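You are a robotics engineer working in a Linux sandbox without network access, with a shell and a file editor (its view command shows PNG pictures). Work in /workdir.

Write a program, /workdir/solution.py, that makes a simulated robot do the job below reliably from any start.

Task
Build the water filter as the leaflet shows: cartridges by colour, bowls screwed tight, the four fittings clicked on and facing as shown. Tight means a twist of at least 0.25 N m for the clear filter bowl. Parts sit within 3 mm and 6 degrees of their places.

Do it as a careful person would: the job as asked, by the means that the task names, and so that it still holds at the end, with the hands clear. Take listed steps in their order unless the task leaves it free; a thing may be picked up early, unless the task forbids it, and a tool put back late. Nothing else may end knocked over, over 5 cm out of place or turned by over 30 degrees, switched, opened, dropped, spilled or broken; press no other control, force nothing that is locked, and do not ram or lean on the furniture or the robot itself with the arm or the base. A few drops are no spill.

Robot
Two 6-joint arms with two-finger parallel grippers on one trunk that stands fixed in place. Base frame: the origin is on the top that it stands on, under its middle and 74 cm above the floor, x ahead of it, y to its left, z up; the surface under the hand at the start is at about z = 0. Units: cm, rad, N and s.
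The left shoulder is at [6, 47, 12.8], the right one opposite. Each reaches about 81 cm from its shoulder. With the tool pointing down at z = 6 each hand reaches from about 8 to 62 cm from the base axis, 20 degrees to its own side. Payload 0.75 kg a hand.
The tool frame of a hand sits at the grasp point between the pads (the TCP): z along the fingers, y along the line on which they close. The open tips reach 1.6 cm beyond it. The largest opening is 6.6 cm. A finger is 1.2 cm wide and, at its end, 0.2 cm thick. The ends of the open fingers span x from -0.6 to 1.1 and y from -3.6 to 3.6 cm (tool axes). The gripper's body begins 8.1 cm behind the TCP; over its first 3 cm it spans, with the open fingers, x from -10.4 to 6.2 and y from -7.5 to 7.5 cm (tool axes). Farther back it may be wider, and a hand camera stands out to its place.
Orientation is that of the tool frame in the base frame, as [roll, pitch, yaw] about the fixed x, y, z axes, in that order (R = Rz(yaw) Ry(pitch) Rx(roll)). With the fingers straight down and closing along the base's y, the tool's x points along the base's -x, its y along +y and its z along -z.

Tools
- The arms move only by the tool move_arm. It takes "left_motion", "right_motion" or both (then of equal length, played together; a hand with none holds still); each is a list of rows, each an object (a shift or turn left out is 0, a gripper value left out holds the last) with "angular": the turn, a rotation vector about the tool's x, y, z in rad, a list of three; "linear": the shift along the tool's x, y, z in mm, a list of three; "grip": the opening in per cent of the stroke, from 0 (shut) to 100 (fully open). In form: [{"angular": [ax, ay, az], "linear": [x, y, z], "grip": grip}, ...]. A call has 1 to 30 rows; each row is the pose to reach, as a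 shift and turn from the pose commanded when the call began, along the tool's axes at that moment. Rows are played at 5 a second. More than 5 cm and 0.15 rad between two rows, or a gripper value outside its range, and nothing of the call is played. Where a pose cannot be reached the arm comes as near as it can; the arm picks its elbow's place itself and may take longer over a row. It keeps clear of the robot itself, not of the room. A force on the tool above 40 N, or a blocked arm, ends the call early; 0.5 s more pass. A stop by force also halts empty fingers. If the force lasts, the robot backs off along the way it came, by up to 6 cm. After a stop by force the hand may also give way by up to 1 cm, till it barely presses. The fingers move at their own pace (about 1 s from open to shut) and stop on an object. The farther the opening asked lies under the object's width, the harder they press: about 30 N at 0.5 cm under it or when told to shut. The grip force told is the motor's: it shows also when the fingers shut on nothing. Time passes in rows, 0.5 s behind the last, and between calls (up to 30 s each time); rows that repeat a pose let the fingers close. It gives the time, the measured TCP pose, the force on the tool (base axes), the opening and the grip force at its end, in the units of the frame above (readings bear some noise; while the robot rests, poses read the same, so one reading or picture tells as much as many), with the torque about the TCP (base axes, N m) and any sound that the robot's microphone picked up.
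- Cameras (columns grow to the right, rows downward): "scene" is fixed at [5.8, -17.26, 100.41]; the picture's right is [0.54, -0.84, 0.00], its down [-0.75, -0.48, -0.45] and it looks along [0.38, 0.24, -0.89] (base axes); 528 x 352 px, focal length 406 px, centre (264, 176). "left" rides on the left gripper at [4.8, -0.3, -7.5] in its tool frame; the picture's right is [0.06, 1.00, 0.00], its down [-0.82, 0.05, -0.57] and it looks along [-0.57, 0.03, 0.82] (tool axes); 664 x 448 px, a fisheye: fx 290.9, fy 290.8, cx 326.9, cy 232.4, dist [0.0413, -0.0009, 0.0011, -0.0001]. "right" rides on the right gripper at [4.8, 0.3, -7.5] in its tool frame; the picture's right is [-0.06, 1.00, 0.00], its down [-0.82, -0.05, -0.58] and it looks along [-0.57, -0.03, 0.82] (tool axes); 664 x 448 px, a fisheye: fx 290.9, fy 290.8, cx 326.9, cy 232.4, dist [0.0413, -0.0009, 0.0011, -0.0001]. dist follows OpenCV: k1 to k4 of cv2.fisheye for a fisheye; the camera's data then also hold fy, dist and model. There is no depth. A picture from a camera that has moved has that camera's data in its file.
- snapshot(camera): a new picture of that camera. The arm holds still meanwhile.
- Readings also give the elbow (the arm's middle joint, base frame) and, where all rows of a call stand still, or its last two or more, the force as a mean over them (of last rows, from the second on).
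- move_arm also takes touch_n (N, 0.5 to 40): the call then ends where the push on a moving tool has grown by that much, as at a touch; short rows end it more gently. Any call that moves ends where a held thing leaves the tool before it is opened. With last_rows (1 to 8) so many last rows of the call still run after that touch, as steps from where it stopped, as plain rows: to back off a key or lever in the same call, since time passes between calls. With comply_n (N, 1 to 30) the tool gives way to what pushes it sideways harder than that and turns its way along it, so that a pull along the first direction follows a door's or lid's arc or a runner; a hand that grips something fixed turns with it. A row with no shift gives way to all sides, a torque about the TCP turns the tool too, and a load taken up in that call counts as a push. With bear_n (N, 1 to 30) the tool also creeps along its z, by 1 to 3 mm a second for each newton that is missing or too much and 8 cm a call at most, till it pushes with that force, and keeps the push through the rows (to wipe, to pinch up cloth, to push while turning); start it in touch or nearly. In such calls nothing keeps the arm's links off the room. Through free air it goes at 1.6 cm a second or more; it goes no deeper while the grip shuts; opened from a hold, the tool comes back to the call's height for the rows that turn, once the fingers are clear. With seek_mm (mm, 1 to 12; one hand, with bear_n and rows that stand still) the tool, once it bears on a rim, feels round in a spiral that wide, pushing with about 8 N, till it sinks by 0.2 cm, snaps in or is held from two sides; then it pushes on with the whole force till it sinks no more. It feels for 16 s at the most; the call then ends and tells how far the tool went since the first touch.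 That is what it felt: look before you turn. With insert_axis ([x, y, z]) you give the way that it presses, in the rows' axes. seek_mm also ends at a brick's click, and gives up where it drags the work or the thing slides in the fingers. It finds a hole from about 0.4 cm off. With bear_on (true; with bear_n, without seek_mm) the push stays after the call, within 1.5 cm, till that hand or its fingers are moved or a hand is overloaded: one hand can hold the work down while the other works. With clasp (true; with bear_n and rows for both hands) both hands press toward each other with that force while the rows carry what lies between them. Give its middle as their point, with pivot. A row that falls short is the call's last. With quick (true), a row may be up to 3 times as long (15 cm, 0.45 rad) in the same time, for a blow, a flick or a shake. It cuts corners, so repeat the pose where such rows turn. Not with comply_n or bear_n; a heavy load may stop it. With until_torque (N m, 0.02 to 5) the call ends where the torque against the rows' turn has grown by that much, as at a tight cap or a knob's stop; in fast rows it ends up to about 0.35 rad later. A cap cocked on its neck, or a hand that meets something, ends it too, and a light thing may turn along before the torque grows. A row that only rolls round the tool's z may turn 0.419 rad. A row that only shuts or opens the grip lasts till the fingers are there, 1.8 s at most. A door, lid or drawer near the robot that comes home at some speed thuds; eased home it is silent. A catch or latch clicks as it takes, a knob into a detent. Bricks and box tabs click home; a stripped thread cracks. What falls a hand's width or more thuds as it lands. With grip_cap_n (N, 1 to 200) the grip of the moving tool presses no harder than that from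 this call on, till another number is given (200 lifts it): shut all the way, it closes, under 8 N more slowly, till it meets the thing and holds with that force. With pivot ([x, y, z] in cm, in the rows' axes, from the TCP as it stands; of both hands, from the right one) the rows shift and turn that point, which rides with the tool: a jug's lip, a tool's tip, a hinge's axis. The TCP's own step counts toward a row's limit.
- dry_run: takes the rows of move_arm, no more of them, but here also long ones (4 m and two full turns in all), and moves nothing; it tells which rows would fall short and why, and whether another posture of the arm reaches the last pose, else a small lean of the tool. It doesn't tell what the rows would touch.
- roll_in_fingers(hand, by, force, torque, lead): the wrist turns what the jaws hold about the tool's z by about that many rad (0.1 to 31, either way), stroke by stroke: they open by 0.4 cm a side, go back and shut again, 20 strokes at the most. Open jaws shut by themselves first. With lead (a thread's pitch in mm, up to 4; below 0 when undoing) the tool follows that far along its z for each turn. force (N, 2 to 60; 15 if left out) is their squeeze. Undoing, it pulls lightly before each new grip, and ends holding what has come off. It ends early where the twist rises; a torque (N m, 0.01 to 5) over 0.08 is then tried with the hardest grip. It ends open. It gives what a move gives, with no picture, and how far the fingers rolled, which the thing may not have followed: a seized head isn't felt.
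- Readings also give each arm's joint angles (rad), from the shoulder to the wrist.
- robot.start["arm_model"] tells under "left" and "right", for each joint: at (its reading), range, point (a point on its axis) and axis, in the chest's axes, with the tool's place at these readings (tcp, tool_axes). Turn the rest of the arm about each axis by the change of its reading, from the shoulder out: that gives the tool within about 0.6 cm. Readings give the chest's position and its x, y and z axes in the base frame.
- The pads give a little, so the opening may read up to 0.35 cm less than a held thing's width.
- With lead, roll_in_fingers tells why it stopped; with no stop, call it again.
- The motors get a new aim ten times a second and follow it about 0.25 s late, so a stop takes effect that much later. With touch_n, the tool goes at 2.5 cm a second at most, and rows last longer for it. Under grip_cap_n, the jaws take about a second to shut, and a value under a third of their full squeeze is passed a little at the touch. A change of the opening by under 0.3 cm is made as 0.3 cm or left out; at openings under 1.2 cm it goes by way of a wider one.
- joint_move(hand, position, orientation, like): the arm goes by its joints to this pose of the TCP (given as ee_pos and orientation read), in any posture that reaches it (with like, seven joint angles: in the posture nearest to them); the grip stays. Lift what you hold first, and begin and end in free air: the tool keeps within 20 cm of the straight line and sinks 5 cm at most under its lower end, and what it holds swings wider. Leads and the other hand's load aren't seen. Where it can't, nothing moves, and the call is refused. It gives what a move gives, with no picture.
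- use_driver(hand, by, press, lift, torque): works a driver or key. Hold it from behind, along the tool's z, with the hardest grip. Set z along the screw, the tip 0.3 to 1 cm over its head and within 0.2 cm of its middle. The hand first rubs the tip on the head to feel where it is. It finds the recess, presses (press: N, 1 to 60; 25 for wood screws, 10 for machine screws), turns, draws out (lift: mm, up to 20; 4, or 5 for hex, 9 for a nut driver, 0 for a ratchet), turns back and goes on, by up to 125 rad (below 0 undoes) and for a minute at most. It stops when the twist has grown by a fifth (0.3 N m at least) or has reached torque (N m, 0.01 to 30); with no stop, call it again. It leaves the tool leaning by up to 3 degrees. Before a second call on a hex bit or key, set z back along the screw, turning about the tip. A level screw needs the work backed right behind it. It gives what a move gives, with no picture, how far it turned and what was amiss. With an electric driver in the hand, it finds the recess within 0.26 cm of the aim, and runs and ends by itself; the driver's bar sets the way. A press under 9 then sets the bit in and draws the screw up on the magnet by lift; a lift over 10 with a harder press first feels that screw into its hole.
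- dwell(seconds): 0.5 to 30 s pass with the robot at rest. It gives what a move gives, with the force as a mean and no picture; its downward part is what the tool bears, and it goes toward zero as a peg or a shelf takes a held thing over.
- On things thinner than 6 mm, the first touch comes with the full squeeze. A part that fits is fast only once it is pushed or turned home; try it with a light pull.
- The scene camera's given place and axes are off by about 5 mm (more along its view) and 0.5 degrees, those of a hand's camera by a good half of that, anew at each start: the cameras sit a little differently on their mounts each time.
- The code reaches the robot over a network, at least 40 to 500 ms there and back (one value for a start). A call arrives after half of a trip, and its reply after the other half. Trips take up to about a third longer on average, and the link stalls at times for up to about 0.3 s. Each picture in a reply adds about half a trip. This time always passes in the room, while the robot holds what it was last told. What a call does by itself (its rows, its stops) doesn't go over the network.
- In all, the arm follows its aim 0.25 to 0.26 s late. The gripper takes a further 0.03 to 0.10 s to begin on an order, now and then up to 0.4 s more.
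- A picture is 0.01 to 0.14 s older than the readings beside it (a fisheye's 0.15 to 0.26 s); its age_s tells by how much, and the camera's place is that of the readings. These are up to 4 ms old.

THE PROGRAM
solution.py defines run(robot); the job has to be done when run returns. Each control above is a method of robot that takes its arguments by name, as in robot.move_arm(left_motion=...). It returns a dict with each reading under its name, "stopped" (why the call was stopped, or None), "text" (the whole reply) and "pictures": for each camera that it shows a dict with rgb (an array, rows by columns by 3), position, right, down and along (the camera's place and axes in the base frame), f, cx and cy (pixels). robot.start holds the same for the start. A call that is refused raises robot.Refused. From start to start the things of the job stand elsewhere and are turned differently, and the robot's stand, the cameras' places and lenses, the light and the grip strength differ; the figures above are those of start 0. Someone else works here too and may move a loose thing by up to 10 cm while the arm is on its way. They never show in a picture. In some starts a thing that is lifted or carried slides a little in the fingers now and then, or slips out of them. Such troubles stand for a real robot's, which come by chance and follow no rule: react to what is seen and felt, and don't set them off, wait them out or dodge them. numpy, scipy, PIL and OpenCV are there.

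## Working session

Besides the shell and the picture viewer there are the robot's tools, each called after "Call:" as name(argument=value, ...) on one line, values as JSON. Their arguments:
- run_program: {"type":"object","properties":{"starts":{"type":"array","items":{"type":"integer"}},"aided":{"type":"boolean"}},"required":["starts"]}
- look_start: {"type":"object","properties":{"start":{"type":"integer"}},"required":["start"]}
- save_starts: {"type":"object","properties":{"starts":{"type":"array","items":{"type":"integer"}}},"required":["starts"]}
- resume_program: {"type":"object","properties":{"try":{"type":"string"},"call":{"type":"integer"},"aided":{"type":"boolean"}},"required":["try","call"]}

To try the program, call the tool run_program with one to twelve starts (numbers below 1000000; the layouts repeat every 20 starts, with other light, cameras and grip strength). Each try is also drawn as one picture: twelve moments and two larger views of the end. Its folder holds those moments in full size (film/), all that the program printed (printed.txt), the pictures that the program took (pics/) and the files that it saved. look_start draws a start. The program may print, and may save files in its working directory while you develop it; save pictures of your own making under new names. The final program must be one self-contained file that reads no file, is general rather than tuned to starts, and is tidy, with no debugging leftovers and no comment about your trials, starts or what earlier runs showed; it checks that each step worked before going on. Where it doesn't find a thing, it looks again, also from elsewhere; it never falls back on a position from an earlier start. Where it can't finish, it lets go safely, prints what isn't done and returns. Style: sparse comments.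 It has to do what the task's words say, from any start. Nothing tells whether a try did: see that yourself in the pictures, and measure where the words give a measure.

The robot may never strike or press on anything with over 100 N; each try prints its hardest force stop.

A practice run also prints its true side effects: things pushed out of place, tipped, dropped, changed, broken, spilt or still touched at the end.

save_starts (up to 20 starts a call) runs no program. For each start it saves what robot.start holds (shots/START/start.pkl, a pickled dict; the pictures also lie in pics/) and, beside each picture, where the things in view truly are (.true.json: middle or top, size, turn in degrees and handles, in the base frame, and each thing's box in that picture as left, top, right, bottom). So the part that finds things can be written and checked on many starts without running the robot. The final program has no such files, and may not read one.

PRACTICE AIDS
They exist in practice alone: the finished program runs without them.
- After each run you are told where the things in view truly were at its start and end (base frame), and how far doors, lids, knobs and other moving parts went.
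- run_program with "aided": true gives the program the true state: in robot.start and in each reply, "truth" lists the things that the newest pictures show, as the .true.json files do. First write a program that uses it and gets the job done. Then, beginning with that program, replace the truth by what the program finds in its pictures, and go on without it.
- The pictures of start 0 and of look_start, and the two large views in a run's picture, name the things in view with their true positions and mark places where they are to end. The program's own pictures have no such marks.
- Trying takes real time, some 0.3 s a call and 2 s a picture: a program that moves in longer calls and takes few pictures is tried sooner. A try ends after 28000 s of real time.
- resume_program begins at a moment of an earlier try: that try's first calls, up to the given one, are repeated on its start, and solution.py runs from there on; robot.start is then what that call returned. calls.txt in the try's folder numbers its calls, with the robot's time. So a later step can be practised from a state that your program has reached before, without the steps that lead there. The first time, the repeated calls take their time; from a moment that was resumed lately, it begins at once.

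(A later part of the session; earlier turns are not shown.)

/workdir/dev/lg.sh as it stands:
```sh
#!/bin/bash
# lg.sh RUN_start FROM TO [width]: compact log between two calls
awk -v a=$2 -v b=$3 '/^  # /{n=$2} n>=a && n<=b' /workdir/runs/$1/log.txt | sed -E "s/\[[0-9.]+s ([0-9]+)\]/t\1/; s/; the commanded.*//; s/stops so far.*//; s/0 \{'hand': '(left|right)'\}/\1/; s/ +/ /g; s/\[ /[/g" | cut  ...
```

Call:
run_program(starts=[8,9,10,11,12,13,14,15,16,17,18,19], aided=true)

```text
start 8: the program ran to its end; ended at 1577 s after 956 calls; force stops 0; side effects: none; picture: runs/031_start8/film.png
truly, at the start (base frame, cm): water filter base middle [35.0, -4.5, 3.3], turned -88.0 degrees; red seal ring middle [21.1, 28.6, 2.0], turned -88.0 degrees; yellow filter cartridge middle [37.8, 21.6, 4.9], turned -88.0 degrees; blue end plug middle [29.6, 28.9, 2.3], turned -88.0 degrees; red seal ring middle [21.3, 21.1, 2.0], turned -88.0 degrees; black filter cartridge middle [37.6, 29.1, 4.9], turned -88.0 degrees; blue end plug middle [29.8, 21.4, 2.3], turned -88.0 degrees; red seal ring middle [21.5, 13.6, 2.0], turned -88.0 degrees; green filter cartridge middle [38.0, 14.1, 4.9], turned -88.0 degrees; blue end plug middle [30.0, 13.9, 2.3], turned -88.0 degrees; clear filter bowl middle [38.6, -24.4, 5.8], turned -88.0 degrees; clear filter bowl middle [38.8, -34.4, 5.8], turned -88.0 degrees; clear filter bowl middle [29.9, -38.2, 5.8], turned -88.0 degrees; grey inlet elbow middle [21.8, 3.9, 2.6], turned -88.0 degrees; filter gauge middle [22.1, -5.9, 3.7], turned -88.0 degrees; red filter lever middle [22.4, -14.4, 2.5], turned -88.0 degrees
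truly, at the end (base frame, cm): water filter base middle [35.1, -4.5, 3.3], turned -89.0 degrees; red seal ring middle [37.2, 4.1, 3.8], turned -88.0 degrees; yellow filter cartridge middle [37.2, 4.2, 7.5], turned -89.0 degrees; blue end plug middle [37.3, 4.2, 11.6], turned -96.0 degrees; black filter cartridge middle [37.4, -4.4, 7.5], turned -138.0 degrees; blue end plug middle [37.5, -4.4, 11.6], turned -129.0 degrees; red seal ring middle [37.7, -13.0, 3.8], turned 148.0 degrees; green filter cartridge middle [37.6, -13.1, 7.5], turned -151.0 degrees; blue end plug middle [37.7, -13.1, 11.6], turned -148.0 degrees; clear filter bowl middle [37.3, 4.1, 8.8], turned 121.0 degrees; clear filter bowl middle [37.5, -4.5, 8.8], turned 111.0 degrees; clear filter bowl middle [37.6, -13.1, 8.8], turned 76.0 degrees; grey inlet elbow middle [30.4, 7.8, 5.2], turned -89.0 degrees; filter gauge middle [30.6, -0.3, 6.3], turned -88.0 degrees; red filter lever middle [29.5, -8.9, 5.1], turned -89.0 degrees; filter spout middle [28.5, -16.4, 9.2], turned -86.0 degrees
Trying again: the seal ring would not line up.
Trying again: the seal ring would not line up.
Trying again: the seal ring left the fingers.
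calls 956 pics 227 real 3948

start 9: the program ran to its end; ended at 1566 s after 901 calls; force stops 0; side effects: none; picture: runs/031_start9/film.png
truly, at the start (base frame, cm): water filter base middle [31.4, 0.5, 3.3], turned -89.0 degrees; red seal ring middle [18.1, 33.8, 2.0], turned -89.0 degrees; yellow filter cartridge middle [34.6, 26.5, 4.9], turned -89.0 degrees; blue end plug middle [26.6, 33.9, 2.3], turned -89.0 degrees; red seal ring middle [18.1, 26.3, 2.0], turned -89.0 degrees; black filter cartridge middle [34.6, 34.0, 4.9], turned -89.0 degrees; blue end plug middle [26.6, 26.4, 2.3], turned -89.0 degrees; red seal ring middle [18.2, 18.8, 2.0], turned -89.0 degrees; green filter cartridge middle [34.7, 19.0, 4.9], turned -89.0 degrees; blue end plug middle [26.7, 18.9, 2.3], turned -89.0 degrees; clear filter bowl middle [34.6, -19.5, 5.8], turned -89.0 degrees; clear filter bowl middle [34.8, -29.5, 5.8], turned -89.0 degrees; clear filter bowl middle [25.8, -33.1, 5.8], turned -89.0 degrees; grey inlet elbow middle [18.3, 9.1, 2.6], turned -89.0 degrees; filter gauge middle [18.4, -0.7, 3.7], turned -89.0 degrees; red filter lever middle [18.6, -9.2, 2.5], turned -89.0 degrees
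truly, at the end (base frame, cm): water filter base middle [31.4, 0.6, 3.3], turned -89.0 degrees; red seal ring middle [18.1, 33.8, 2.0], turned -89.0 degrees; yellow filter cartridge middle [33.6, 9.2, 7.5], turned -92.0 degrees; blue end plug middle [33.7, 9.2, 11.6], turned -90.0 degrees; black filter cartridge middle [33.8, 0.6, 7.5], turned -113.0 degrees; blue end plug middle [33.8, 0.6, 11.6], turned -129.0 degrees; red seal ring middle [34.0, -8.0, 3.8], turned -132.0 degrees; green filter cartridge middle [33.9, -7.9, 7.5], turned -142.0 degrees; blue end plug middle [33.9, -7.9, 11.6], turned -140.0 degrees; clear filter bowl middle [33.7, 9.2, 8.8], turned 120.0 degrees; clear filter bowl middle [33.8, 0.6, 8.8], turned 110.0 degrees; clear filter bowl middle [33.9, -8.0, 8.8], turned 82.0 degrees; grey inlet elbow middle [26.8, 12.9, 5.2], turned -90.0 degrees; filter gauge middle [26.9, 4.8, 6.3], turned -89.0 degrees; red filter lever middle [25.8, -3.8, 5.1], turned -89.0 degrees; filter spout middle [24.7, -11.0, 9.2], turned -92.0 degrees
Trying again: the fingers missed the seal ring.
Trying again: the left arm was stopped on its way.
Trying again: the left arm was stopped on its way.
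Trying again: the left arm was stopped on its way.
Trying again: the left arm was stopped on its way.
Trying again: the left arm was stopped on its way.
Trying again: the left arm was stopped on its way.
Trying again: the left arm was stopped on its way.
Trying again: the left arm was stopped on its way.
Trying again: the left arm was stopped on its way.
Trying again: the left arm was stopped on its way.
Trying again: the left arm was stopped on its way.
SKIP 201 seal ring socket 1 the seal ring could not be fitted
Trying again: the bowl is not where it was.
Not done: the seal ring on socket 1.
calls 894 pics 224 real 3607

start 10: the program ran to its end; ended at 1593 s after 794 calls; force stops 0; side effects: none; picture: runs/031_start10/film.png
truly, at the start (base frame, cm): water filter base middle [39.5, 1.4, 3.3], turned -91.0 degrees; red seal ring middle [27.2, 35.2, 2.0], turned -91.0 degrees; yellow filter cartridge middle [43.6, 27.3, 4.9], turned -91.0 degrees; blue end plug middle [35.7, 35.0, 2.3], turned -91.0 degrees; red seal ring middle [27.1, 27.7, 2.0], turned -91.0 degrees; black filter cartridge middle [43.7, 34.8, 4.9], turned -91.0 degrees; blue end plug middle [35.6, 27.5, 2.3], turned -91.0 degrees; red seal ring middle [26.9, 20.2, 2.0], turned -91.0 degrees; green filter cartridge middle [43.4, 19.8, 4.9], turned -91.0 degrees; blue end plug middle [35.4, 20.0, 2.3], turned -91.0 degrees; clear filter bowl middle [42.1, -18.6, 5.8], turned -91.0 degrees; clear filter bowl middle [41.9, -28.6, 5.8], turned -91.0 degrees; clear filter bowl middle [32.8, -31.9, 5.8], turned -91.0 degrees; grey inlet elbow middle [26.7, 10.5, 2.6], turned -91.0 degrees; filter gauge middle [26.5, 0.7, 3.7], turned -91.0 degrees; red filter lever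 middle [26.4, -7.8, 2.5], turned -91.0 degrees
truly, at the end (base frame, cm): water filter base middle [39.6, 1.4, 3.3], turned -91.0 degrees; red seal ring middle [42.2, 10.0, 3.8], turned -93.0 degrees; yellow filter cartridge middle [42.1, 10.0, 7.5], turned -92.0 degrees; blue end plug middle [42.1, 10.0, 11.6], turned -92.0 degrees; black filter cartridge middle [42.0, 1.4, 7.5], turned -114.0 degrees; blue end plug middle [42.0, 1.5, 11.6], turned -130.0 degrees; red seal ring middle [41.7, -7.3, 3.8], turned -123.0 degrees; green filter cartridge middle [41.8, -7.2, 7.5], turned -131.0 degrees; blue end plug middle [41.8, -7.1, 11.6], turned -131.0 degrees; clear filter bowl middle [42.1, 10.0, 8.8], turned 104.0 degrees; clear filter bowl middle [42.0, 1.4, 8.8], turned 122.0 degrees; clear filter bowl middle [41.8, -7.2, 8.8], turned 112.0 degrees; grey inlet elbow middle [35.4, 13.9, 5.2], turned -92.0 degrees; filter gauge middle [35.3, 5.8, 6.3], turned -91.0 degrees; red filter lever middle [33.9, -2.7, 5.1], turned -94.0 degrees; filter spout middle [32.5, -9.9, 9.2], turned -94.0 degrees
Trying again: the bowl is not where it was.
calls 794 pics 209 real 3846

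start 11: the program ran to its end; ended at 2210 s after 997 calls; force stops 0; side effects: none; picture: runs/031_start11/film.png
truly, at the start (base frame, cm): water filter base middle [39.4, -2.5, 3.3], turned -88.0 degrees; red seal ring middle [25.5, 30.6, 2.0], turned -88.0 degrees; yellow filter cartridge middle [42.2, 23.6, 4.9], turned -88.0 degrees; blue end plug middle [34.0, 30.9, 2.3], turned -88.0 degrees; red seal ring middle [25.7, 23.1, 2.0], turned -88.0 degrees; black filter cartridge middle [42.0, 31.1, 4.9], turned -88.0 degrees; blue end plug middle [34.2, 23.4, 2.3], turned -88.0 degrees; red seal ring middle [25.9, 15.6, 2.0], turned -88.0 degrees; green filter cartridge middle [42.4, 16.1, 4.9], turned -88.0 degrees; blue end plug middle [34.4, 15.9, 2.3], turned -88.0 degrees; clear filter bowl middle [43.0, -22.4, 5.8], turned -88.0 degrees; clear filter bowl middle [43.2, -32.4, 5.8], turned -88.0 degrees; clear filter bowl middle [34.3, -36.2, 5.8], turned -88.0 degrees; grey inlet elbow middle [26.2, 5.9, 2.6], turned -88.0 degrees; filter gauge middle [26.4, -3.9, 3.7], turned -88.0 degrees; red filter lever middle [26.8, -12.4, 2.5], turned -88.0 degrees
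truly, at the end (base frame, cm): water filter base middle [39.5, -2.5, 3.3], turned -89.0 degrees; red seal ring middle [41.8, 6.1, 3.8], turned -91.0 degrees; yellow filter cartridge middle [41.7, 6.2, 7.5], turned -103.0 degrees; blue end plug middle [41.7, 6.2, 11.6], turned -109.0 degrees; black filter cartridge middle [41.9, -2.4, 7.5], turned -124.0 degrees; blue end plug middle [41.8, -2.4, 11.7], turned -118.0 degrees; red seal ring middle [42.1, -11.1, 3.8], turned -143.0 degrees; green filter cartridge middle [42.1, -11.0, 7.5], turned -139.0 degrees; blue end plug middle [42.0, -11.0, 11.6], turned -137.0 degrees; clear filter bowl middle [41.7, 6.1, 8.8], turned 61.0 degrees; clear filter bowl middle [41.9, -2.5, 8.8], turned 125.0 degrees; clear filter bowl middle [42.1, -11.1, 8.8], turned 106.0 degrees; grey inlet elbow middle [34.8, 9.8, 5.2], turned -89.0 degrees; filter gauge middle [35.0, 1.7, 6.3], turned -89.0 degrees; red filter lever middle [34.0, -6.9, 5.1], turned -89.0 degrees; filter spout middle [32.9, -14.7, 9.2], turned -78.0 degrees
Trying again: the bowl left the fingers.
Trying again: the spout left the fingers.
Trying again: the spout is not where it was.
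Trying again: the spout left the fingers.
Trying again: the spout is not where it was.
Trying again: the spout is not where it was.
Trying again: the fingers missed the spout.
Trying again: the spout is not where it was.
Trying again: the spout is not where it was.
SKIP 992 spout its pin the spout could not be fitted
Not done: the spout on its pin.
calls 997 pics 265 real 4523

start 12: the program ran to its end; ended at 1494 s after 808 calls; force stops 0; side effects: none; picture: runs/031_start12/film.png
truly, at the start (base frame, cm): water filter base middle [35.9, -3.9, 3.3], turned -88.0 degrees; red seal ring middle [22.0, 29.3, 2.0], turned -88.0 degrees; yellow filter cartridge middle [38.7, 22.2, 4.9], turned -88.0 degrees; blue end plug middle [30.5, 29.5, 2.3], turned -88.0 degrees; red seal ring middle [22.2, 21.8, 2.0], turned -88.0 degrees; black filter cartridge middle [38.5, 29.7, 4.9], turned -88.0 degrees; blue end plug middle [30.7, 22.0, 2.3], turned -88.0 degrees; red seal ring middle [22.4, 14.3, 2.0], turned -88.0 degrees; green filter cartridge middle [38.9, 14.7, 4.9], turned -88.0 degrees; blue end plug middle [30.9, 14.5, 2.3], turned -88.0 degrees; clear filter bowl middle [39.4, -23.8, 5.8], turned -88.0 degrees; clear filter bowl middle [39.7, -33.8, 5.8], turned -88.0 degrees; clear filter bowl middle [30.7, -37.5, 5.8], turned -88.0 degrees; grey inlet elbow middle [22.6, 4.6, 2.6], turned -88.0 degrees; filter gauge middle [22.9, -5.2, 3.7], turned -88.0 degrees; red filter lever middle [23.2, -13.7, 2.5], turned -88.0 degrees
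truly, at the end (base frame, cm): water filter base middle [35.8, -3.9, 3.3], turned -89.0 degrees; red seal ring middle [38.0, 4.8, 3.8], turned -92.0 degrees; yellow filter cartridge middle [38.0, 4.8, 7.5], turned -101.0 degrees; blue end plug middle [38.0, 4.8, 11.6], turned -77.0 degrees; black filter cartridge middle [38.2, -3.8, 7.5], turned -135.0 degrees; blue end plug middle [38.3, -3.8, 11.6], turned -128.0 degrees; red seal ring middle [38.4, -12.3, 3.8], turned -148.0 degrees; green filter cartridge middle [38.4, -12.4, 7.5], turned -139.0 degrees; blue end plug middle [38.4, -12.4, 11.6], turned -139.0 degrees; clear filter bowl middle [38.0, 4.8, 8.8], turned 124.0 degrees; clear filter bowl middle [38.2, -3.8, 8.8], turned 126.0 degrees; clear filter bowl middle [38.5, -12.4, 8.8], turned 81.0 degrees; grey inlet elbow middle [31.1, 8.4, 5.2], turned -90.0 degrees; filter gauge middle [31.3, 0.3, 6.3], turned -88.0 degrees; red filter lever middle [30.4, -8.3, 5.1], turned -89.0 degrees; filter spout middle [29.3, -15.5, 9.2], turned -91.0 degrees
Trying again: the seal ring left the fingers.
calls 808 pics 198 real 3707

start 13: the program ran to its end; ended at 1537 s after 829 calls; force stops 0; side effects: none; picture: runs/031_start13/film.png
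truly, at the start (base frame, cm): water filter base middle [31.6, 1.0, 3.3], turned -90.0 degrees; red seal ring middle [18.5, 34.5, 2.0], turned -90.0 degrees; yellow filter cartridge middle [35.0, 27.0, 4.9], turned -90.0 degrees; blue end plug middle [27.0, 34.5, 2.3], turned -90.0 degrees; red seal ring middle [18.5, 27.0, 2.0], turned -90.0 degrees; black filter cartridge middle [35.0, 34.5, 4.9], turned -90.0 degrees; blue end plug middle [27.0, 27.0, 2.3], turned -90.0 degrees; red seal ring middle [18.6, 19.5, 2.0], turned -90.0 degrees; green filter cartridge middle [35.1, 19.5, 4.9], turned -90.0 degrees; blue end plug middle [27.1, 19.5, 2.3], turned -90.0 degrees; clear filter bowl middle [34.6, -19.0, 5.8], turned -90.0 degrees; clear filter bowl middle [34.6, -29.0, 5.8], turned -90.0 degrees; clear filter bowl middle [25.7, -32.5, 5.8], turned -90.0 degrees; grey inlet elbow middle [18.6, 9.8, 2.6], turned -90.0 degrees; filter gauge middle [18.6, 0.0, 3.7], turned -90.0 degrees; red filter lever middle [18.7, -8.5, 2.5], turned -90.0 degrees
truly, at the end (base frame, cm): water filter base middle [31.6, 1.0, 3.3], turned -90.0 degrees; red seal ring middle [34.0, 9.6, 3.8], turned -92.0 degrees; yellow filter cartridge middle [34.0, 9.6, 7.5], turned -92.0 degrees; blue end plug middle [34.1, 9.6, 11.6], turned -90.0 degrees; black filter cartridge middle [34.0, 1.0, 7.5], turned -116.0 degrees; blue end plug middle [34.0, 1.0, 11.6], turned -110.0 degrees; red seal ring middle [33.9, -7.6, 3.8], turned -121.0 degrees; green filter cartridge middle [34.0, -7.6, 7.5], turned -141.0 degrees; blue end plug middle [34.0, -7.6, 11.6], turned -140.0 degrees; clear filter bowl middle [34.0, 9.6, 8.8], turned 100.0 degrees; clear filter bowl middle [34.0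, 1.0, 8.8], turned 123.0 degrees; clear filter bowl middle [34.0, -7.6, 8.8], turned 80.0 degrees; grey inlet elbow middle [27.2, 13.4, 5.2], turned -90.0 degrees; filter gauge middle [27.2, 5.3, 6.3], turned -90.0 degrees; red filter lever middle [26.0, -3.3, 5.1], turned -91.0 degrees; filter spout middle [24.8, -10.4, 9.2], turned -95.0 degrees
calls 829 pics 217 real 3879

start 14: the program ran to its end; ended at 1537 s after 800 calls; force stops 0; side effects: none; picture: runs/031_start14/film.png
truly, at the start (base frame, cm): water filter base middle [39.2, -2.4, 3.3], turned -93.0 degrees; red seal ring middle [28.0, 31.8, 2.0], turned -93.0 degrees; yellow filter cartridge middle [44.1, 23.4, 4.9], turned -93.0 degrees; blue end plug middle [36.5, 31.3, 2.3], turned -93.0 degrees; red seal ring middle [27.6, 24.3, 2.0], turned -93.0 degrees; black filter cartridge middle [44.5, 30.9, 4.9], turned -93.0 degrees; blue end plug middle [36.1, 23.8, 2.3], turned -93.0 degrees; red seal ring middle [27.2, 16.8, 2.0], turned -93.0 degrees; green filter cartridge middle [43.7, 15.9, 4.9], turned -93.0 degrees; blue end plug middle [35.7, 16.3, 2.3], turned -93.0 degrees; clear filter bowl middle [41.1, -22.5, 5.8], turned -93.0 degrees; clear filter bowl middle [40.6, -32.5, 5.8], turned -93.0 degrees; clear filter bowl middle [31.4, -35.5, 5.8], turned -93.0 degrees; grey inlet elbow middle [26.7, 7.1, 2.6], turned -93.0 degrees; filter gauge middle [26.2, -2.7, 3.7], turned -93.0 degrees; red filter lever middle [25.8, -11.2, 2.5], turned -93.0 degrees
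truly, at the end (base frame, cm): water filter base middle [39.1, -2.3, 3.3], turned -93.0 degrees; red seal ring middle [41.9, 6.2, 3.8], turned -96.0 degrees; yellow filter cartridge middle [41.9, 6.2, 7.5], turned -100.0 degrees; blue end plug middle [41.9, 6.2, 11.6], turned -113.0 degrees; black filter cartridge middle [41.5, -2.4, 7.5], turned -134.0 degrees; blue end plug middle [41.5, -2.4, 11.6], turned -123.0 degrees; red seal ring middle [41.1, -11.0, 3.8], turned -158.0 degrees; green filter cartridge middle [41.1, -11.0, 7.5], turned -144.0 degrees; blue end plug middle [41.1, -10.9, 11.6], turned -143.0 degrees; clear filter bowl middle [41.9, 6.2, 8.8], turned 67.0 degrees; clear filter bowl middle [41.5, -2.4, 8.8], turned 116.0 degrees; clear filter bowl middle [41.1, -11.0, 8.8], turned 96.0 degrees; grey inlet elbow middle [35.3, 10.3, 5.2], turned -94.0 degrees; filter gauge middle [34.9, 2.2, 6.3], turned -93.0 degrees; red filter lever middle [33.3, -6.3, 5.1], turned -92.0 degrees; filter spout middle [31.8, -13.6, 9.2], turned -91.0 degrees
calls 800 pics 201 real 3923

start 15: the program ran to its end; ended at 1415 s after 789 calls; force stops 0; side effects: none; picture: runs/031_start15/film.png
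truly, at the start (base frame, cm): water filter base middle [35.2, -3.8, 3.3], turned -87.0 degrees; red seal ring middle [20.7, 29.1, 2.0], turned -87.0 degrees; yellow filter cartridge middle [37.5, 22.3, 4.9], turned -87.0 degrees; blue end plug middle [29.2, 29.4, 2.3], turned -87.0 degrees; red seal ring middle [21.0, 21.6, 2.0], turned -87.0 degrees; black filter cartridge middle [37.2, 29.8, 4.9], turned -87.0 degrees; blue end plug middle [29.5, 22.0, 2.3], turned -87.0 degrees; red seal ring middle [21.4, 14.1, 2.0], turned -87.0 degrees; green filter cartridge middle [37.8, 14.8, 4.9], turned -87.0 degrees; blue end plug middle [29.8, 14.5, 2.3], turned -87.0 degrees; clear filter bowl middle [39.1, -23.7, 5.8], turned -87.0 degrees; clear filter bowl middle [39.5, -33.7, 5.8], turned -87.0 degrees; clear filter bowl middle [30.7, -37.6, 5.8], turned -87.0 degrees; grey inlet elbow middle [21.8, 4.4, 2.6], turned -87.0 degrees; filter gauge middle [22.2, -5.4, 3.7], turned -87.0 degrees; red filter lever middle [22.7, -13.9, 2.5], turned -87.0 degrees
truly, at the end (base frame, cm): water filter base middle [35.2, -3.8, 3.3], turned -87.0 degrees; red seal ring middle [37.2, 5.0, 3.8], turned -90.0 degrees; yellow filter cartridge middle [37.2, 4.9, 7.5], turned -98.0 degrees; blue end plug middle [37.2, 4.9, 11.6], turned -109.0 degrees; black filter cartridge middle [37.5, -3.6, 7.6], turned -138.0 degrees; blue end plug middle [37.4, -3.5, 11.7], turned -128.0 degrees; red seal ring middle [37.9, -12.2, 3.8], turned -142.0 degrees; green filter cartridge middle [38.0, -12.2, 7.5], turned -138.0 degrees; blue end plug middle [37.9, -12.2, 11.7], turned -134.0 degrees; clear filter bowl middle [37.2, 4.9, 8.8], turned 146.0 degrees; clear filter bowl middle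 [37.6, -3.7, 8.8], turned 126.0 degrees; clear filter bowl middle [38.0, -12.3, 8.8], turned 97.0 degrees; grey inlet elbow middle [30.2, 8.4, 5.2], turned -88.0 degrees; filter gauge middle [30.6, 0.3, 6.3], turned -88.0 degrees; red filter lever middle [29.8, -8.3, 5.1], turned -88.0 degrees; filter spout middle [28.9, -15.6, 9.2], turned -90.0 degrees
calls 789 pics 197 real 3488

start 16: the program ran to its end; ended at 1410 s after 849 calls; force stops 0; side effects: none; picture: runs/031_start16/film.png
truly, at the start (base frame, cm): water filter base middle [33.8, -3.0, 3.3], turned -90.0 degrees; red seal ring middle [20.6, 30.5, 2.0], turned -90.0 degrees; yellow filter cartridge middle [37.1, 23.1, 4.9], turned -90.0 degrees; blue end plug middle [29.1, 30.5, 2.3], turned -90.0 degrees; red seal ring middle [20.6, 23.0, 2.0], turned -90.0 degrees; black filter cartridge middle [37.1, 30.6, 4.9], turned -90.0 degrees; blue end plug middle [29.1, 23.0, 2.3], turned -90.0 degrees; red seal ring middle [20.7, 15.5, 2.0], turned -90.0 degrees; green filter cartridge middle [37.2, 15.6, 4.9], turned -90.0 degrees; blue end plug middle [29.2, 15.5, 2.3], turned -90.0 degrees; clear filter bowl middle [36.8, -23.0, 5.8], turned -90.0 degrees; clear filter bowl middle [36.9, -33.0, 5.8], turned -90.0 degrees; clear filter bowl middle [27.9, -36.5, 5.8], turned -90.0 degrees; grey inlet elbow middle [20.7, 5.8, 2.6], turned -90.0 degrees; filter gauge middle [20.8, -4.0, 3.7], turned -90.0 degrees; red filter lever middle [20.9, -12.5, 2.5], turned -90.0 degrees
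truly, at the end (base frame, cm): water filter base middle [33.7, -2.9, 3.3], turned -90.0 degrees; red seal ring middle [36.1, 5.7, 3.8], turned -93.0 degrees; yellow filter cartridge middle [36.0, 5.7, 7.5], turned -89.0 degrees; blue end plug middle [36.0, 5.7, 11.6], turned -99.0 degrees; black filter cartridge middle [36.1, -2.9, 7.5], turned -131.0 degrees; blue end plug middle [36.1, -2.9, 11.6], turned -119.0 degrees; red seal ring middle [36.2, -11.6, 3.8], turned -151.0 degrees; green filter cartridge middle [36.2, -11.5, 7.5], turned -149.0 degrees; blue end plug middle [36.2, -11.5, 11.7], turned -145.0 degrees; clear filter bowl middle [36.1, 5.7, 8.8], turned 129.0 degrees; clear filter bowl middle [36.1, -2.9, 8.8], turned 125.0 degrees; clear filter bowl middle [36.2, -11.5, 8.8], turned 92.0 degrees; grey inlet elbow middle [29.2, 9.4, 5.2], turned -89.0 degrees; filter gauge middle [29.3, 1.3, 6.3], turned -89.0 degrees; red filter lever middle [28.2, -7.3, 5.1], turned -89.0 degrees; filter spout middle [27.0, -14.6, 9.2], turned -90.0 degrees
Trying again: the seal ring would not line up.
calls 849 pics 207 real 3767

start 17: the program ran to its end; ended at 1452 s after 785 calls; force stops 0; side effects: none; picture: runs/031_start17/film.png
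truly, at the start (base frame, cm): water filter base middle [34.5, -5.0, 3.3], turned -88.0 degrees; red seal ring middle [20.4, 28.1, 2.0], turned -88.0 degrees; yellow filter cartridge middle [37.2, 21.1, 4.9], turned -88.0 degrees; blue end plug middle [28.9, 28.3, 2.3], turned -88.0 degrees; red seal ring middle [20.7, 20.6, 2.0], turned -88.0 degrees; black filter cartridge middle [36.9, 28.6, 4.9], turned -88.0 degrees; blue end plug middle [29.2, 20.8, 2.3], turned -88.0 degrees; red seal ring middle [20.9, 13.1, 2.0], turned -88.0 degrees; green filter cartridge middle [37.4, 13.6, 4.9], turned -88.0 degrees; blue end plug middle [29.4, 13.3, 2.3], turned -88.0 degrees; clear filter bowl middle [38.1, -24.9, 5.8], turned -88.0 degrees; clear filter bowl middle [38.4, -34.9, 5.8], turned -88.0 degrees; clear filter bowl middle [29.5, -38.7, 5.8], turned -88.0 degrees; grey inlet elbow middle [21.2, 3.4, 2.6], turned -88.0 degrees; filter gauge middle [21.5, -6.4, 3.7], turned -88.0 degrees; red filter lever middle [21.9, -14.9, 2.5], turned -88.0 degrees
truly, at the end (base frame, cm): water filter base middle [34.4, -4.9, 3.3], turned -88.0 degrees; red seal ring middle [36.5, 3.8, 3.8], turned -92.0 degrees; yellow filter cartridge middle [36.4, 3.9, 7.5], turned -96.0 degrees; blue end plug middle [36.3, 3.9, 11.6], turned -108.0 degrees; black filter cartridge middle [36.7, -4.7, 7.5], turned -129.0 degrees; blue end plug middle [36.7, -4.7, 11.6], turned -137.0 degrees; red seal ring middle [37.1, -13.3, 3.8], turned -151.0 degrees; green filter cartridge middle [37.1, -13.3, 7.5], turned -148.0 degrees; blue end plug middle [37.1, -13.3, 11.6], turned -160.0 degrees; clear filter bowl middle [36.4, 3.8, 8.8], turned 122.0 degrees; clear filter bowl middle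 [36.8, -4.8, 8.8], turned 102.0 degrees; clear filter bowl middle [37.1, -13.3, 8.8], turned 95.0 degrees; grey inlet elbow middle [29.4, 7.3, 5.2], turned -88.0 degrees; filter gauge middle [29.8, -0.7, 6.3], turned -87.0 degrees; red filter lever middle [28.9, -9.4, 5.1], turned -88.0 degrees; filter spout middle [28.0, -16.8, 9.2], turned -86.0 degrees
calls 785 pics 197 real 3572

start 18: the program ran to its end; ended at 1434 s after 842 calls; force stops 0; side effects: none; picture: runs/031_start18/film.png
truly, at the start (base frame, cm): water filter base middle [34.7, -2.8, 3.3], turned -88.0 degrees; red seal ring middle [20.6, 30.3, 2.0], turned -88.0 degrees; yellow filter cartridge middle [37.3, 23.3, 4.9], turned -88.0 degrees; blue end plug middle [29.1, 30.6, 2.3], turned -88.0 degrees; red seal ring middle [20.8, 22.8, 2.0], turned -88.0 degrees; black filter cartridge middle [37.1, 30.8, 4.9], turned -88.0 degrees; blue end plug middle [29.3, 23.1, 2.3], turned -88.0 degrees; red seal ring middle [21.1, 15.3, 2.0], turned -88.0 degrees; green filter cartridge middle [37.5, 15.8, 4.9], turned -88.0 degrees; blue end plug middle [29.6, 15.6, 2.3], turned -88.0 degrees; clear filter bowl middle [38.3, -22.7, 5.8], turned -88.0 degrees; clear filter bowl middle [38.7, -32.7, 5.8], turned -88.0 degrees; clear filter bowl middle [29.8, -36.5, 5.8], turned -88.0 degrees; grey inlet elbow middle [21.4, 5.6, 2.6], turned -88.0 degrees; filter gauge middle [21.7, -4.2, 3.7], turned -88.0 degrees; red filter lever middle [22.1, -12.7, 2.5], turned -88.0 degrees
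truly, at the end (base frame, cm): water filter base middle [34.7, -2.8, 3.3], turned -88.0 degrees; red seal ring middle [36.8, 5.9, 3.8], turned -92.0 degrees; yellow filter cartridge middle [36.8, 5.9, 7.5], turned -97.0 degrees; blue end plug middle [36.8, 6.0, 11.6], turned -98.0 degrees; black filter cartridge middle [37.1, -2.7, 7.5], turned -140.0 degrees; blue end plug middle [37.1, -2.7, 11.6], turned -128.0 degrees; red seal ring middle [37.3, -11.2, 3.8], turned -146.0 degrees; green filter cartridge middle [37.3, -11.2, 7.5], turned -150.0 degrees; blue end plug middle [37.3, -11.2, 11.6], turned -141.0 degrees; clear filter bowl middle [36.8, 5.9, 8.8], turned 120.0 degrees; clear filter bowl middle [37.1, -2.7, 8.8], turned 112.0 degrees; clear filter bowl middle [37.3, -11.3, 8.8], turned 74.0 degrees; grey inlet elbow middle [29.9, 9.5, 5.2], turned -89.0 degrees; filter gauge middle [30.1, 1.4, 6.3], turned -89.0 degrees; red filter lever middle [29.2, -7.3, 5.1], turned -87.0 degrees; filter spout middle [28.2, -14.5, 9.2], turned -90.0 degrees
Trying again: the seal ring would not line up.
calls 842 pics 210 real 3718

start 19: the program ran to its end; ended at 1484 s after 822 calls; force stops 0; side effects: none; picture: runs/031_start19/film.png
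truly, at the start (base frame, cm): water filter base middle [41.3, -2.3, 3.3], turned -91.0 degrees; red seal ring middle [29.0, 31.5, 2.0], turned -91.0 degrees; yellow filter cartridge middle [45.4, 23.6, 4.9], turned -91.0 degrees; blue end plug middle [37.5, 31.3, 2.3], turned -91.0 degrees; red seal ring middle [28.9, 24.0, 2.0], turned -91.0 degrees; black filter cartridge middle [45.5, 31.1, 4.9], turned -91.0 degrees; blue end plug middle [37.4, 23.8, 2.3], turned -91.0 degrees; red seal ring middle [28.7, 16.5, 2.0], turned -91.0 degrees; green filter cartridge middle [45.2, 16.1, 4.9], turned -91.0 degrees; blue end plug middle [37.2, 16.3, 2.3], turned -91.0 degrees; clear filter bowl middle [43.9, -22.3, 5.8], turned -91.0 degrees; clear filter bowl middle [43.7, -32.3, 5.8], turned -91.0 degrees; clear filter bowl middle [34.7, -35.7, 5.8], turned -91.0 degrees; grey inlet elbow middle [28.5, 6.8, 2.6], turned -91.0 degrees; filter gauge middle [28.3, -3.0, 3.7], turned -91.0 degrees; red filter lever middle [28.3, -11.5, 2.5], turned -91.0 degrees
truly, at the end (base frame, cm): water filter base middle [41.4, -2.2, 3.3], turned -91.0 degrees; red seal ring middle [44.0, 6.4, 3.8], turned -93.0 degrees; yellow filter cartridge middle [43.9, 6.5, 7.5], turned -98.0 degrees; blue end plug middle [43.8, 6.5, 11.6], turned -112.0 degrees; black filter cartridge middle [43.7, -2.2, 7.5], turned -132.0 degrees; blue end plug middle [43.7, -2.1, 11.6], turned -131.0 degrees; red seal ring middle [43.7, -10.8, 3.8], turned -154.0 degrees; green filter cartridge middle [43.6, -10.7, 7.5], turned -142.0 degrees; blue end plug middle [43.5, -10.6, 11.6], turned -139.0 degrees; clear filter bowl middle [43.9, 6.4, 8.8], turned 77.0 degrees; clear filter bowl middle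 [43.8, -2.2, 8.8], turned 108.0 degrees; clear filter bowl middle [43.6, -10.8, 8.8], turned 96.0 degrees; grey inlet elbow middle [37.2, 10.3, 5.2], turned -91.0 degrees; filter gauge middle [37.0, 2.2, 6.3], turned -95.0 degrees; red filter lever middle [35.7, -6.4, 5.1], turned -90.0 degrees; filter spout middle [34.3, -13.7, 9.2], turned -90.0 degrees
Trying again: the bowl left the fingers.
calls 822 pics 204 real 3635
```

```bash
cd /workdir; grep -n '!!\|PLACE\|=====' runs/031_start9/log.txt | head -30 | cut -c1-200
```

```text
243:===== seal ring [ 2.4 -8.6  2.6]
244:43 PLACE seal ring[18.42 19.03  1.77]t0h1 <3.0 left g0 lean 25 side -0 hand h-40 l25 goal [ 2.4 -8.6  2.6]t0h-40>
305:===== seal ring [2.4 0.  2.6]
306:64 PLACE seal ring[18.3  26.58  1.75]t0h1 <1.1 left g0 lean 5 side 0 hand h0 l5 goal [2.4 0.  2.6]t0h-0>
382:===== seal ring [2.4 8.6 2.6]
383:95 PLACE seal ring[18.18 34.12  1.74]t0h1 <3.1 left g0 lean 5 side 0 hand h0 l5 goal [2.4 8.6 2.6]t0h-0>
409:!! 112 pick: Trouble the fingers missed the seal ring
435:120 PLACE seal ring[17.93 33.91  1.8 ]t0h2 <3.2 left g0 lean 5 side 0 hand h0 l5 goal [2.4 8.6 2.6]t0h-0>
437:!! 121 travel: Trouble the left arm was stopped on its way
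462:128 PLACE seal ring[17.94 33.9   1.8 ]t0h2 <3.2 left g0 lean 5 side 0 hand h0 l5 goal [2.4 8.6 2.6]t0h-0>
464:!! 129 travel: Trouble the left arm was stopped on its way
489:136 PLACE seal ring[17.93 33.91  1.81]t0h2 <3.2 left g0 lean 5 side 0 hand h0 l5 goal [2.4 8.6 2.6]t0h-0>
491:!! 137 travel: Trouble the left arm was stopped on its way
516:144 PLACE seal ring[17.89 33.88  1.82]t0h2 <3.2 left g0 lean 5 side 0 hand h0 l5 goal [2.4 8.6 2.6]t0h-0>
518:!! 145 travel: Trouble the left arm was stopped on its way
543:152 PLACE seal ring[17.9  33.89  1.84]t0h2 <3.2 left g0 lean 5 side 0 hand h0 l5 goal [2.4 8.6 2.6]t0h-0>
545:!! 153 travel: Trouble the left arm was stopped on its way
570:160 PLACE seal ring[17.93 33.89  1.82]t0h2 <3.2 left g0 lean 5 side 0 hand h0 l5 goal [2.4 8.6 2.6]t0h-0>
572:!! 161 travel: Trouble the left arm was stopped on its way
597:168 PLACE seal ring[17.94 33.88  1.82]t0h3 <3.2 left g0 lean 5 side 0 hand h0 l5 goal [2.4 8.6 2.6]t0h-0>
599:!! 169 travel: Trouble the left arm was stopped on its way
624:176 PLACE seal ring[17.94 33.92  1.83]t0h3 <3.3 left g0 lean 5 side 0 hand h0 l5 goal [2.4 8.6 2.6]t0h-0>
626:!! 177 travel: Trouble the left arm was stopped on its way
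651:184 PLACE seal ring[17.89 33.9   1.84]t0h3 <3.2 left g0 lean 5 side 0 hand h0 l5 goal [2.4 8.6 2.6]t0h-0>
653:!! 185 travel: Trouble the left arm was stopped on its way
678:192 PLACE seal ring[17.94 33.89  1.86]t0h3 <3.2 left g0 lean 5 side 0 hand h0 l5 goal [2.4 8.6 2.6]t0h-0>
680:!! 193 travel: Trouble the left arm was stopped on its way
705:200 PLACE seal ring[17.9  33.88  1.87]t0h3 <3.2 left g0 lean 5 side 0 hand h0 l5 goal [2.4 8.6 2.6]t0h-0>
707:!! 201 travel: Trouble the left arm was stopped on its way
718:===== green cartridge [ 2.4 -8.6  2.6]
```

View /workdir/runs/031_start13/film.png

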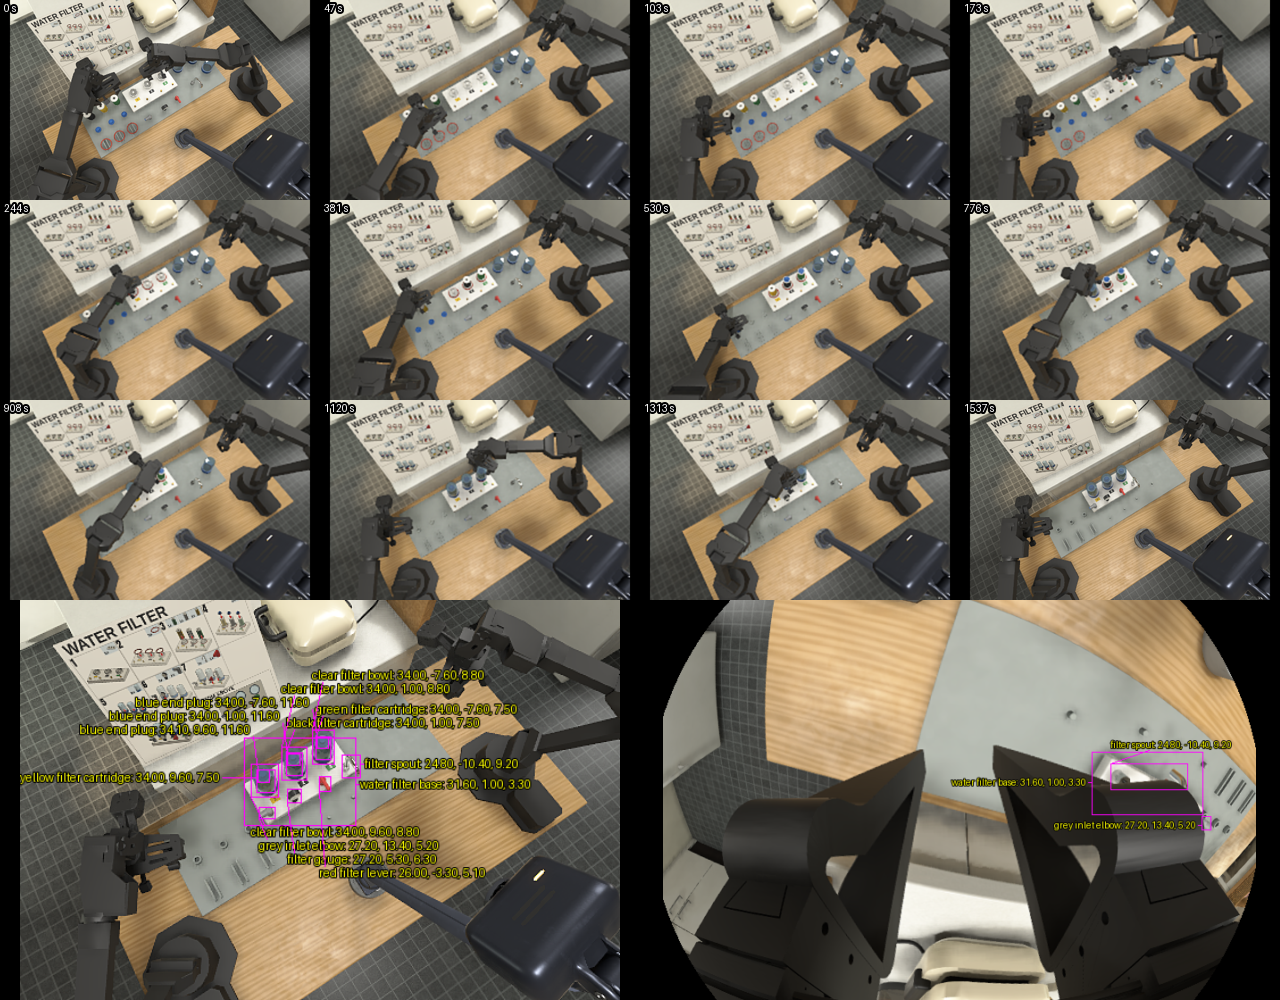

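```bash
cd /workdir; dev/lg.sh 031_start9 95 121 330
```

```text
 # 95 t165 move_arm 5 [33.97, 3.26, 7.87] F [-0.5, 1.3, -2.1] T [-0.07, -0.05, -0.05] o 1.47 0.1 
95 REVIEW seal ring [0.01 0.01 -0.02] tilt 0.2 yaw -0.0 truth ('red seal ring', [33.8, 0.5, 3.8], -91.0, 0) base [31.22 0.51 0.44] [('water filter base', [31.4, 0.5, 3.3], -89.0, 0)]
95 advance (seal ring[33.62 0.54 3.58]t0h0 [2.4 0. 2.6]t0h-0) -> False
95 advance (seal ring[33.62 0.54 3.58]t0h0 [2.4 0. 2.6]t0h-0) -> True
CHECKPOINT 0095 95 clock 165.1
===== seal ring [2.4 8.6 2.6]
95 PLACE seal ring[18.18 34.12 1.74]t0h1 <3.1 left g0 lean 5 side 0 hand h0 l5 goal [2.4 8.6 2.6]t0h-0>
 # 96 t167 move_arm 6 [33.84, 3.35, 12.65] F [-4.6, 8.0, -3.4] T [-0.19, -0.17, -0.04] o 1.76 0.0 
 # 97 t174 move_arm 30 [18.35, 36.75, 5.0] F [-0.4, 0.5, 6.4] T [0.17, 0.25, 0.01] o 1.76 0.0 
 # 98 t175 move_arm 2 [18.33, 36.74, 4.99] F [-0.9, 3.4, -0.6] T [-0.01, 0.06, 0.05] o 1.76 0.0 
98 travel (left [18.42 36.75 4.82]t175h1) -> None
 # 99 t175 snapshot left 32
 fit 99 base 0.00 0 |x|=0.0 [0. 0. 0. 0. 0. 0.]
 fit 99 seal ring 0.98 180 |x|=0.5 [-0.39 -0.23 0.02 0.04 0.01 0.09]
 # 100 t176 joint_move left [18.08, 36.5, 4.99] F [-1.3, 3.7, -0.1] T [-0.25, -0.17, 0.0] o 1.76 0.0 
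 # 101 t177 joint_move left [18.05, 36.46, 4.98] F [1.0, 1.0, -0.8] T [-0.17, -0.04, 0.01] o 1.76 0.0 
101 settle ([18.08 36.56 4.82]t175h1 0.20) -> True
 # 102 t178 move_arm 6 [18.04, 36.42, 4.6] F [-0.6, 1.1, 6.5] T [0.2, 0.2, 0.03] o 1.76 0.1 left hand out of reach, approached as far as the arm can: row 2 (row 2: the arm would meet the robot's body; short by 0.8 cm and 0.0 rad)
 # 103 t178 snapshot left 33
 fit 103 base 0.00 0 |x|=0.0 [0. 0. 0. 0. 0. 0.]
 fit 103 seal ring 0.98 182 |x|=0.3 [0.03 0.01 0.27 -0.02 0.06 0.04]
 # 104 t178 move_arm 2 [18.02, 36.44, 4.58] F [-0.1, 0.7, 4.3] T [0.23, 0.16, 0.02] o 1.76 0.0 left hand out of reach, approached as far as the arm can: row 1 (row 1: the arm would meet the robot's body; short by 1.4 cm and 0.017 rad)
 # 105 t179 move_arm 2 [18.01, 36.45, 4.56] F [-0.2, 0.6, 5.4] T [0.2, 0.16, -0.02] o 1.76 0.2 left hand out of reach, approached as far as the arm can: row 1 (row 1: the arm would meet the robot's body; short by 1.6 cm and 0.017 rad)
 # 106 t180 joint_move left [18.0, 36.46, 4.55] F [-2.1, 1.4, 2.7] T [0.05, 0.04, -0.03] o 1.76 0.1 
106 settle ([18.09 36.56 3.37]t175h1 0.20) -> False
 # 107 t181 move_arm 2 [18.05, 36.4, 4.47] F [-1.2, -0.9, 6.2] T [0.21, 0.21, 0.03] o 1.76 0.2 left hand out of reach, approached as far as the arm can: row 1 (row 1: the arm would meet the robot's body; short by 1.7 cm and 0.017 rad)
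 # 108 t182 move_arm 2 [18.04, 36.41, 4.45] F [-1.2, 0.9, 5.3] T [0.2, 0.22, 0.02] o 1.76 0.0 left hand out of reach, approached as far as the arm can: row 1 (row 1: the arm would meet the robot's body; short by 2.0 cm and 0.017 rad)
 # 109 t182 move_arm 2 [18.03, 36.42, 4.44] F [-0.8, 1.0, 4.9] T [0.17, 0.22, 0.04] o 1.76 0.2 left hand out of reach, approached as far as the arm can: row 1 (row 1: the arm would meet the robot's body; short by 2.1 cm and 0.017 rad)
 # 110 t183 move_arm 2 [18.02, 36.43, 4.43] F [-1.1, 0.8, 5.5] T [0.17, 0.17, 0.02] o 1.76 0.1 left hand out of reach, approached as far as the arm can: row 1 (row 1: the arm would meet the robot's body; short by 2.0 cm and 0.017 rad)
 # 111 t184 move_arm 2 [18.02, 36.42, 4.4] F [-2.2, 0.7, 4.9] T [0.17, 0.22, -0.02] o 1.76 0.0 
111 settle ([18.09 36.56 2.92]t175h1 0.08 [0. 0. 1.]) -> False
 # 112 t186 move_arm 3 {'grip_cap_n': 10} [18.03, 36.43, 4.3] F [1.3, -0.2, 2.0] T [0.01, 0.0, -0.01] o 0.0 0.0 
!! 112 pick: Trouble the fingers missed the seal ring
 # 113 t187 move_arm 3 {'grip_cap_n': 200} [18.03, 36.44, 4.29] F [-2.1, 1.3, 4.1] T [0.08, 0.07, 0.0] o 1.22 0.1 
 # 114 t190 move_arm 12 [17.98, 36.24, 17.45] F [-1.3, 0.1, 3.2] T [0.13, 0.21, 0.07] o 1.22 0.1 
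114 free_hands () -> None
 # 115 t191 joint_move left [18.05, 36.33, 17.32] F [-0.5, -0.5, 4.3] T [0.11, 0.22, 0.03] o 1.22 0.1 
 # 116 t193 move_arm 5 [17.78, 33.88, 16.98] F [2.1, -3.4, 2.4] T [0.14, 0.27, 0.08] o 6.53 0.1 
116 travel (left [17.87 33.93 17.5 ]t180h-0) -> None
 # 117 t193 snapshot left 34
 fit 117 base 0.00 0 |x|=0.0 [0. 0. 0. 0. 0. 0.]
 fit 117 seal ring 0.96 132 |x|=0.2 [0.14 -0.1 0.08 -0. 0.01 0.03]
 fit 117 seal ring 0.00 0 |x|=0.0 [0. 0. 0. 0. 0. 0.]
 fit 117 seal ring 0.00 0 |x|=0.0 [0. 0. 0. 0. 0. 0.]
 fit 117 seal ring 0.00 0 |x|=0.0 [0. 0. 0. 0. 0. 0.]
 fit 117 seal ring 0.00 0 |x|=0.0 [0. 0. 0. 0. 0. 0.]
 fit 117 seal ring 0.00 0 |x|=0.0 [0. 0. 0. 0. 0. 0.]
 fit 117 seal ring 0.00 0 |x|=0.0 [0. 0. 0. 0. 0. 0.]
 fit 117 seal ring 0.00 0 |x|=0.0 [0. 0. 0. 0. 0. 0.]
 fit 117 seal ring 0.00 0 |x|=0.0 [0. 0. 0. 0. 0. 0.]
 fit 117 seal ring 0.00 0 |x|=0.0 [0. 0. 0. 0. 0. 0.]
 # 118 t194 move_arm 4 [17.94, 33.93, 17.33] F [-1.6, 0.3, 3.7] T [0.13, 0.12, 0.04] o 6.53 0.0 
 # 119 t199 move_arm 18 [17.79, 33.94, 16.98] F [-2.0, 2.6, -5.1] T [-0.24, -0.12, 0.01] o 6.53 0.0 
119 travel (left [17.93 33.88 17.5 ]t180h-59) -> None
 # 120 t199 snapshot left 35
 fit 120 base 0.89 112 |x|=0.5 [-0.33 -0.08 0.27 0.06 0.09 0.05]
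 fit 120 seal ring 0.97 134 |x|=0.2 [0.02 0.22 0.08 -0.08 -0.01 0.02]
120 refind (seal ring[17.93 33.91 1.8 ]t0h2 ([33.55 9.13 3.6 ]t0h0 [33.55 9.13 4.28]t15h0 [33.55 9.13 4.28]t15h-1 [33.55 9.13 4.28]t15h0 [33.55 9.13 4.28]t15h1 [33.55 9.13 4.28]t15h0)) -> None
120 PLACE seal ring[17.93 33.91 1.8 ]t0h2 <3.2 left g0 lean 5 side 0 hand h0 l5 goal [2.4 8.6 2.6]t0h-0>
 # 121 t203 move_arm 20 [17.92, 36.75, 7.08] F [-1.0, 0.2, 4.7] T [0.15, 0.26, 0.04] o 1.76 0.0 left hand out of reach, approached as far as the arm can: row 15 (row 15: the arm would meet the robot's body; short by 0.5 cm and 0.052 rad)
!! 121 travel: Trouble the left arm was stopped on its way
```

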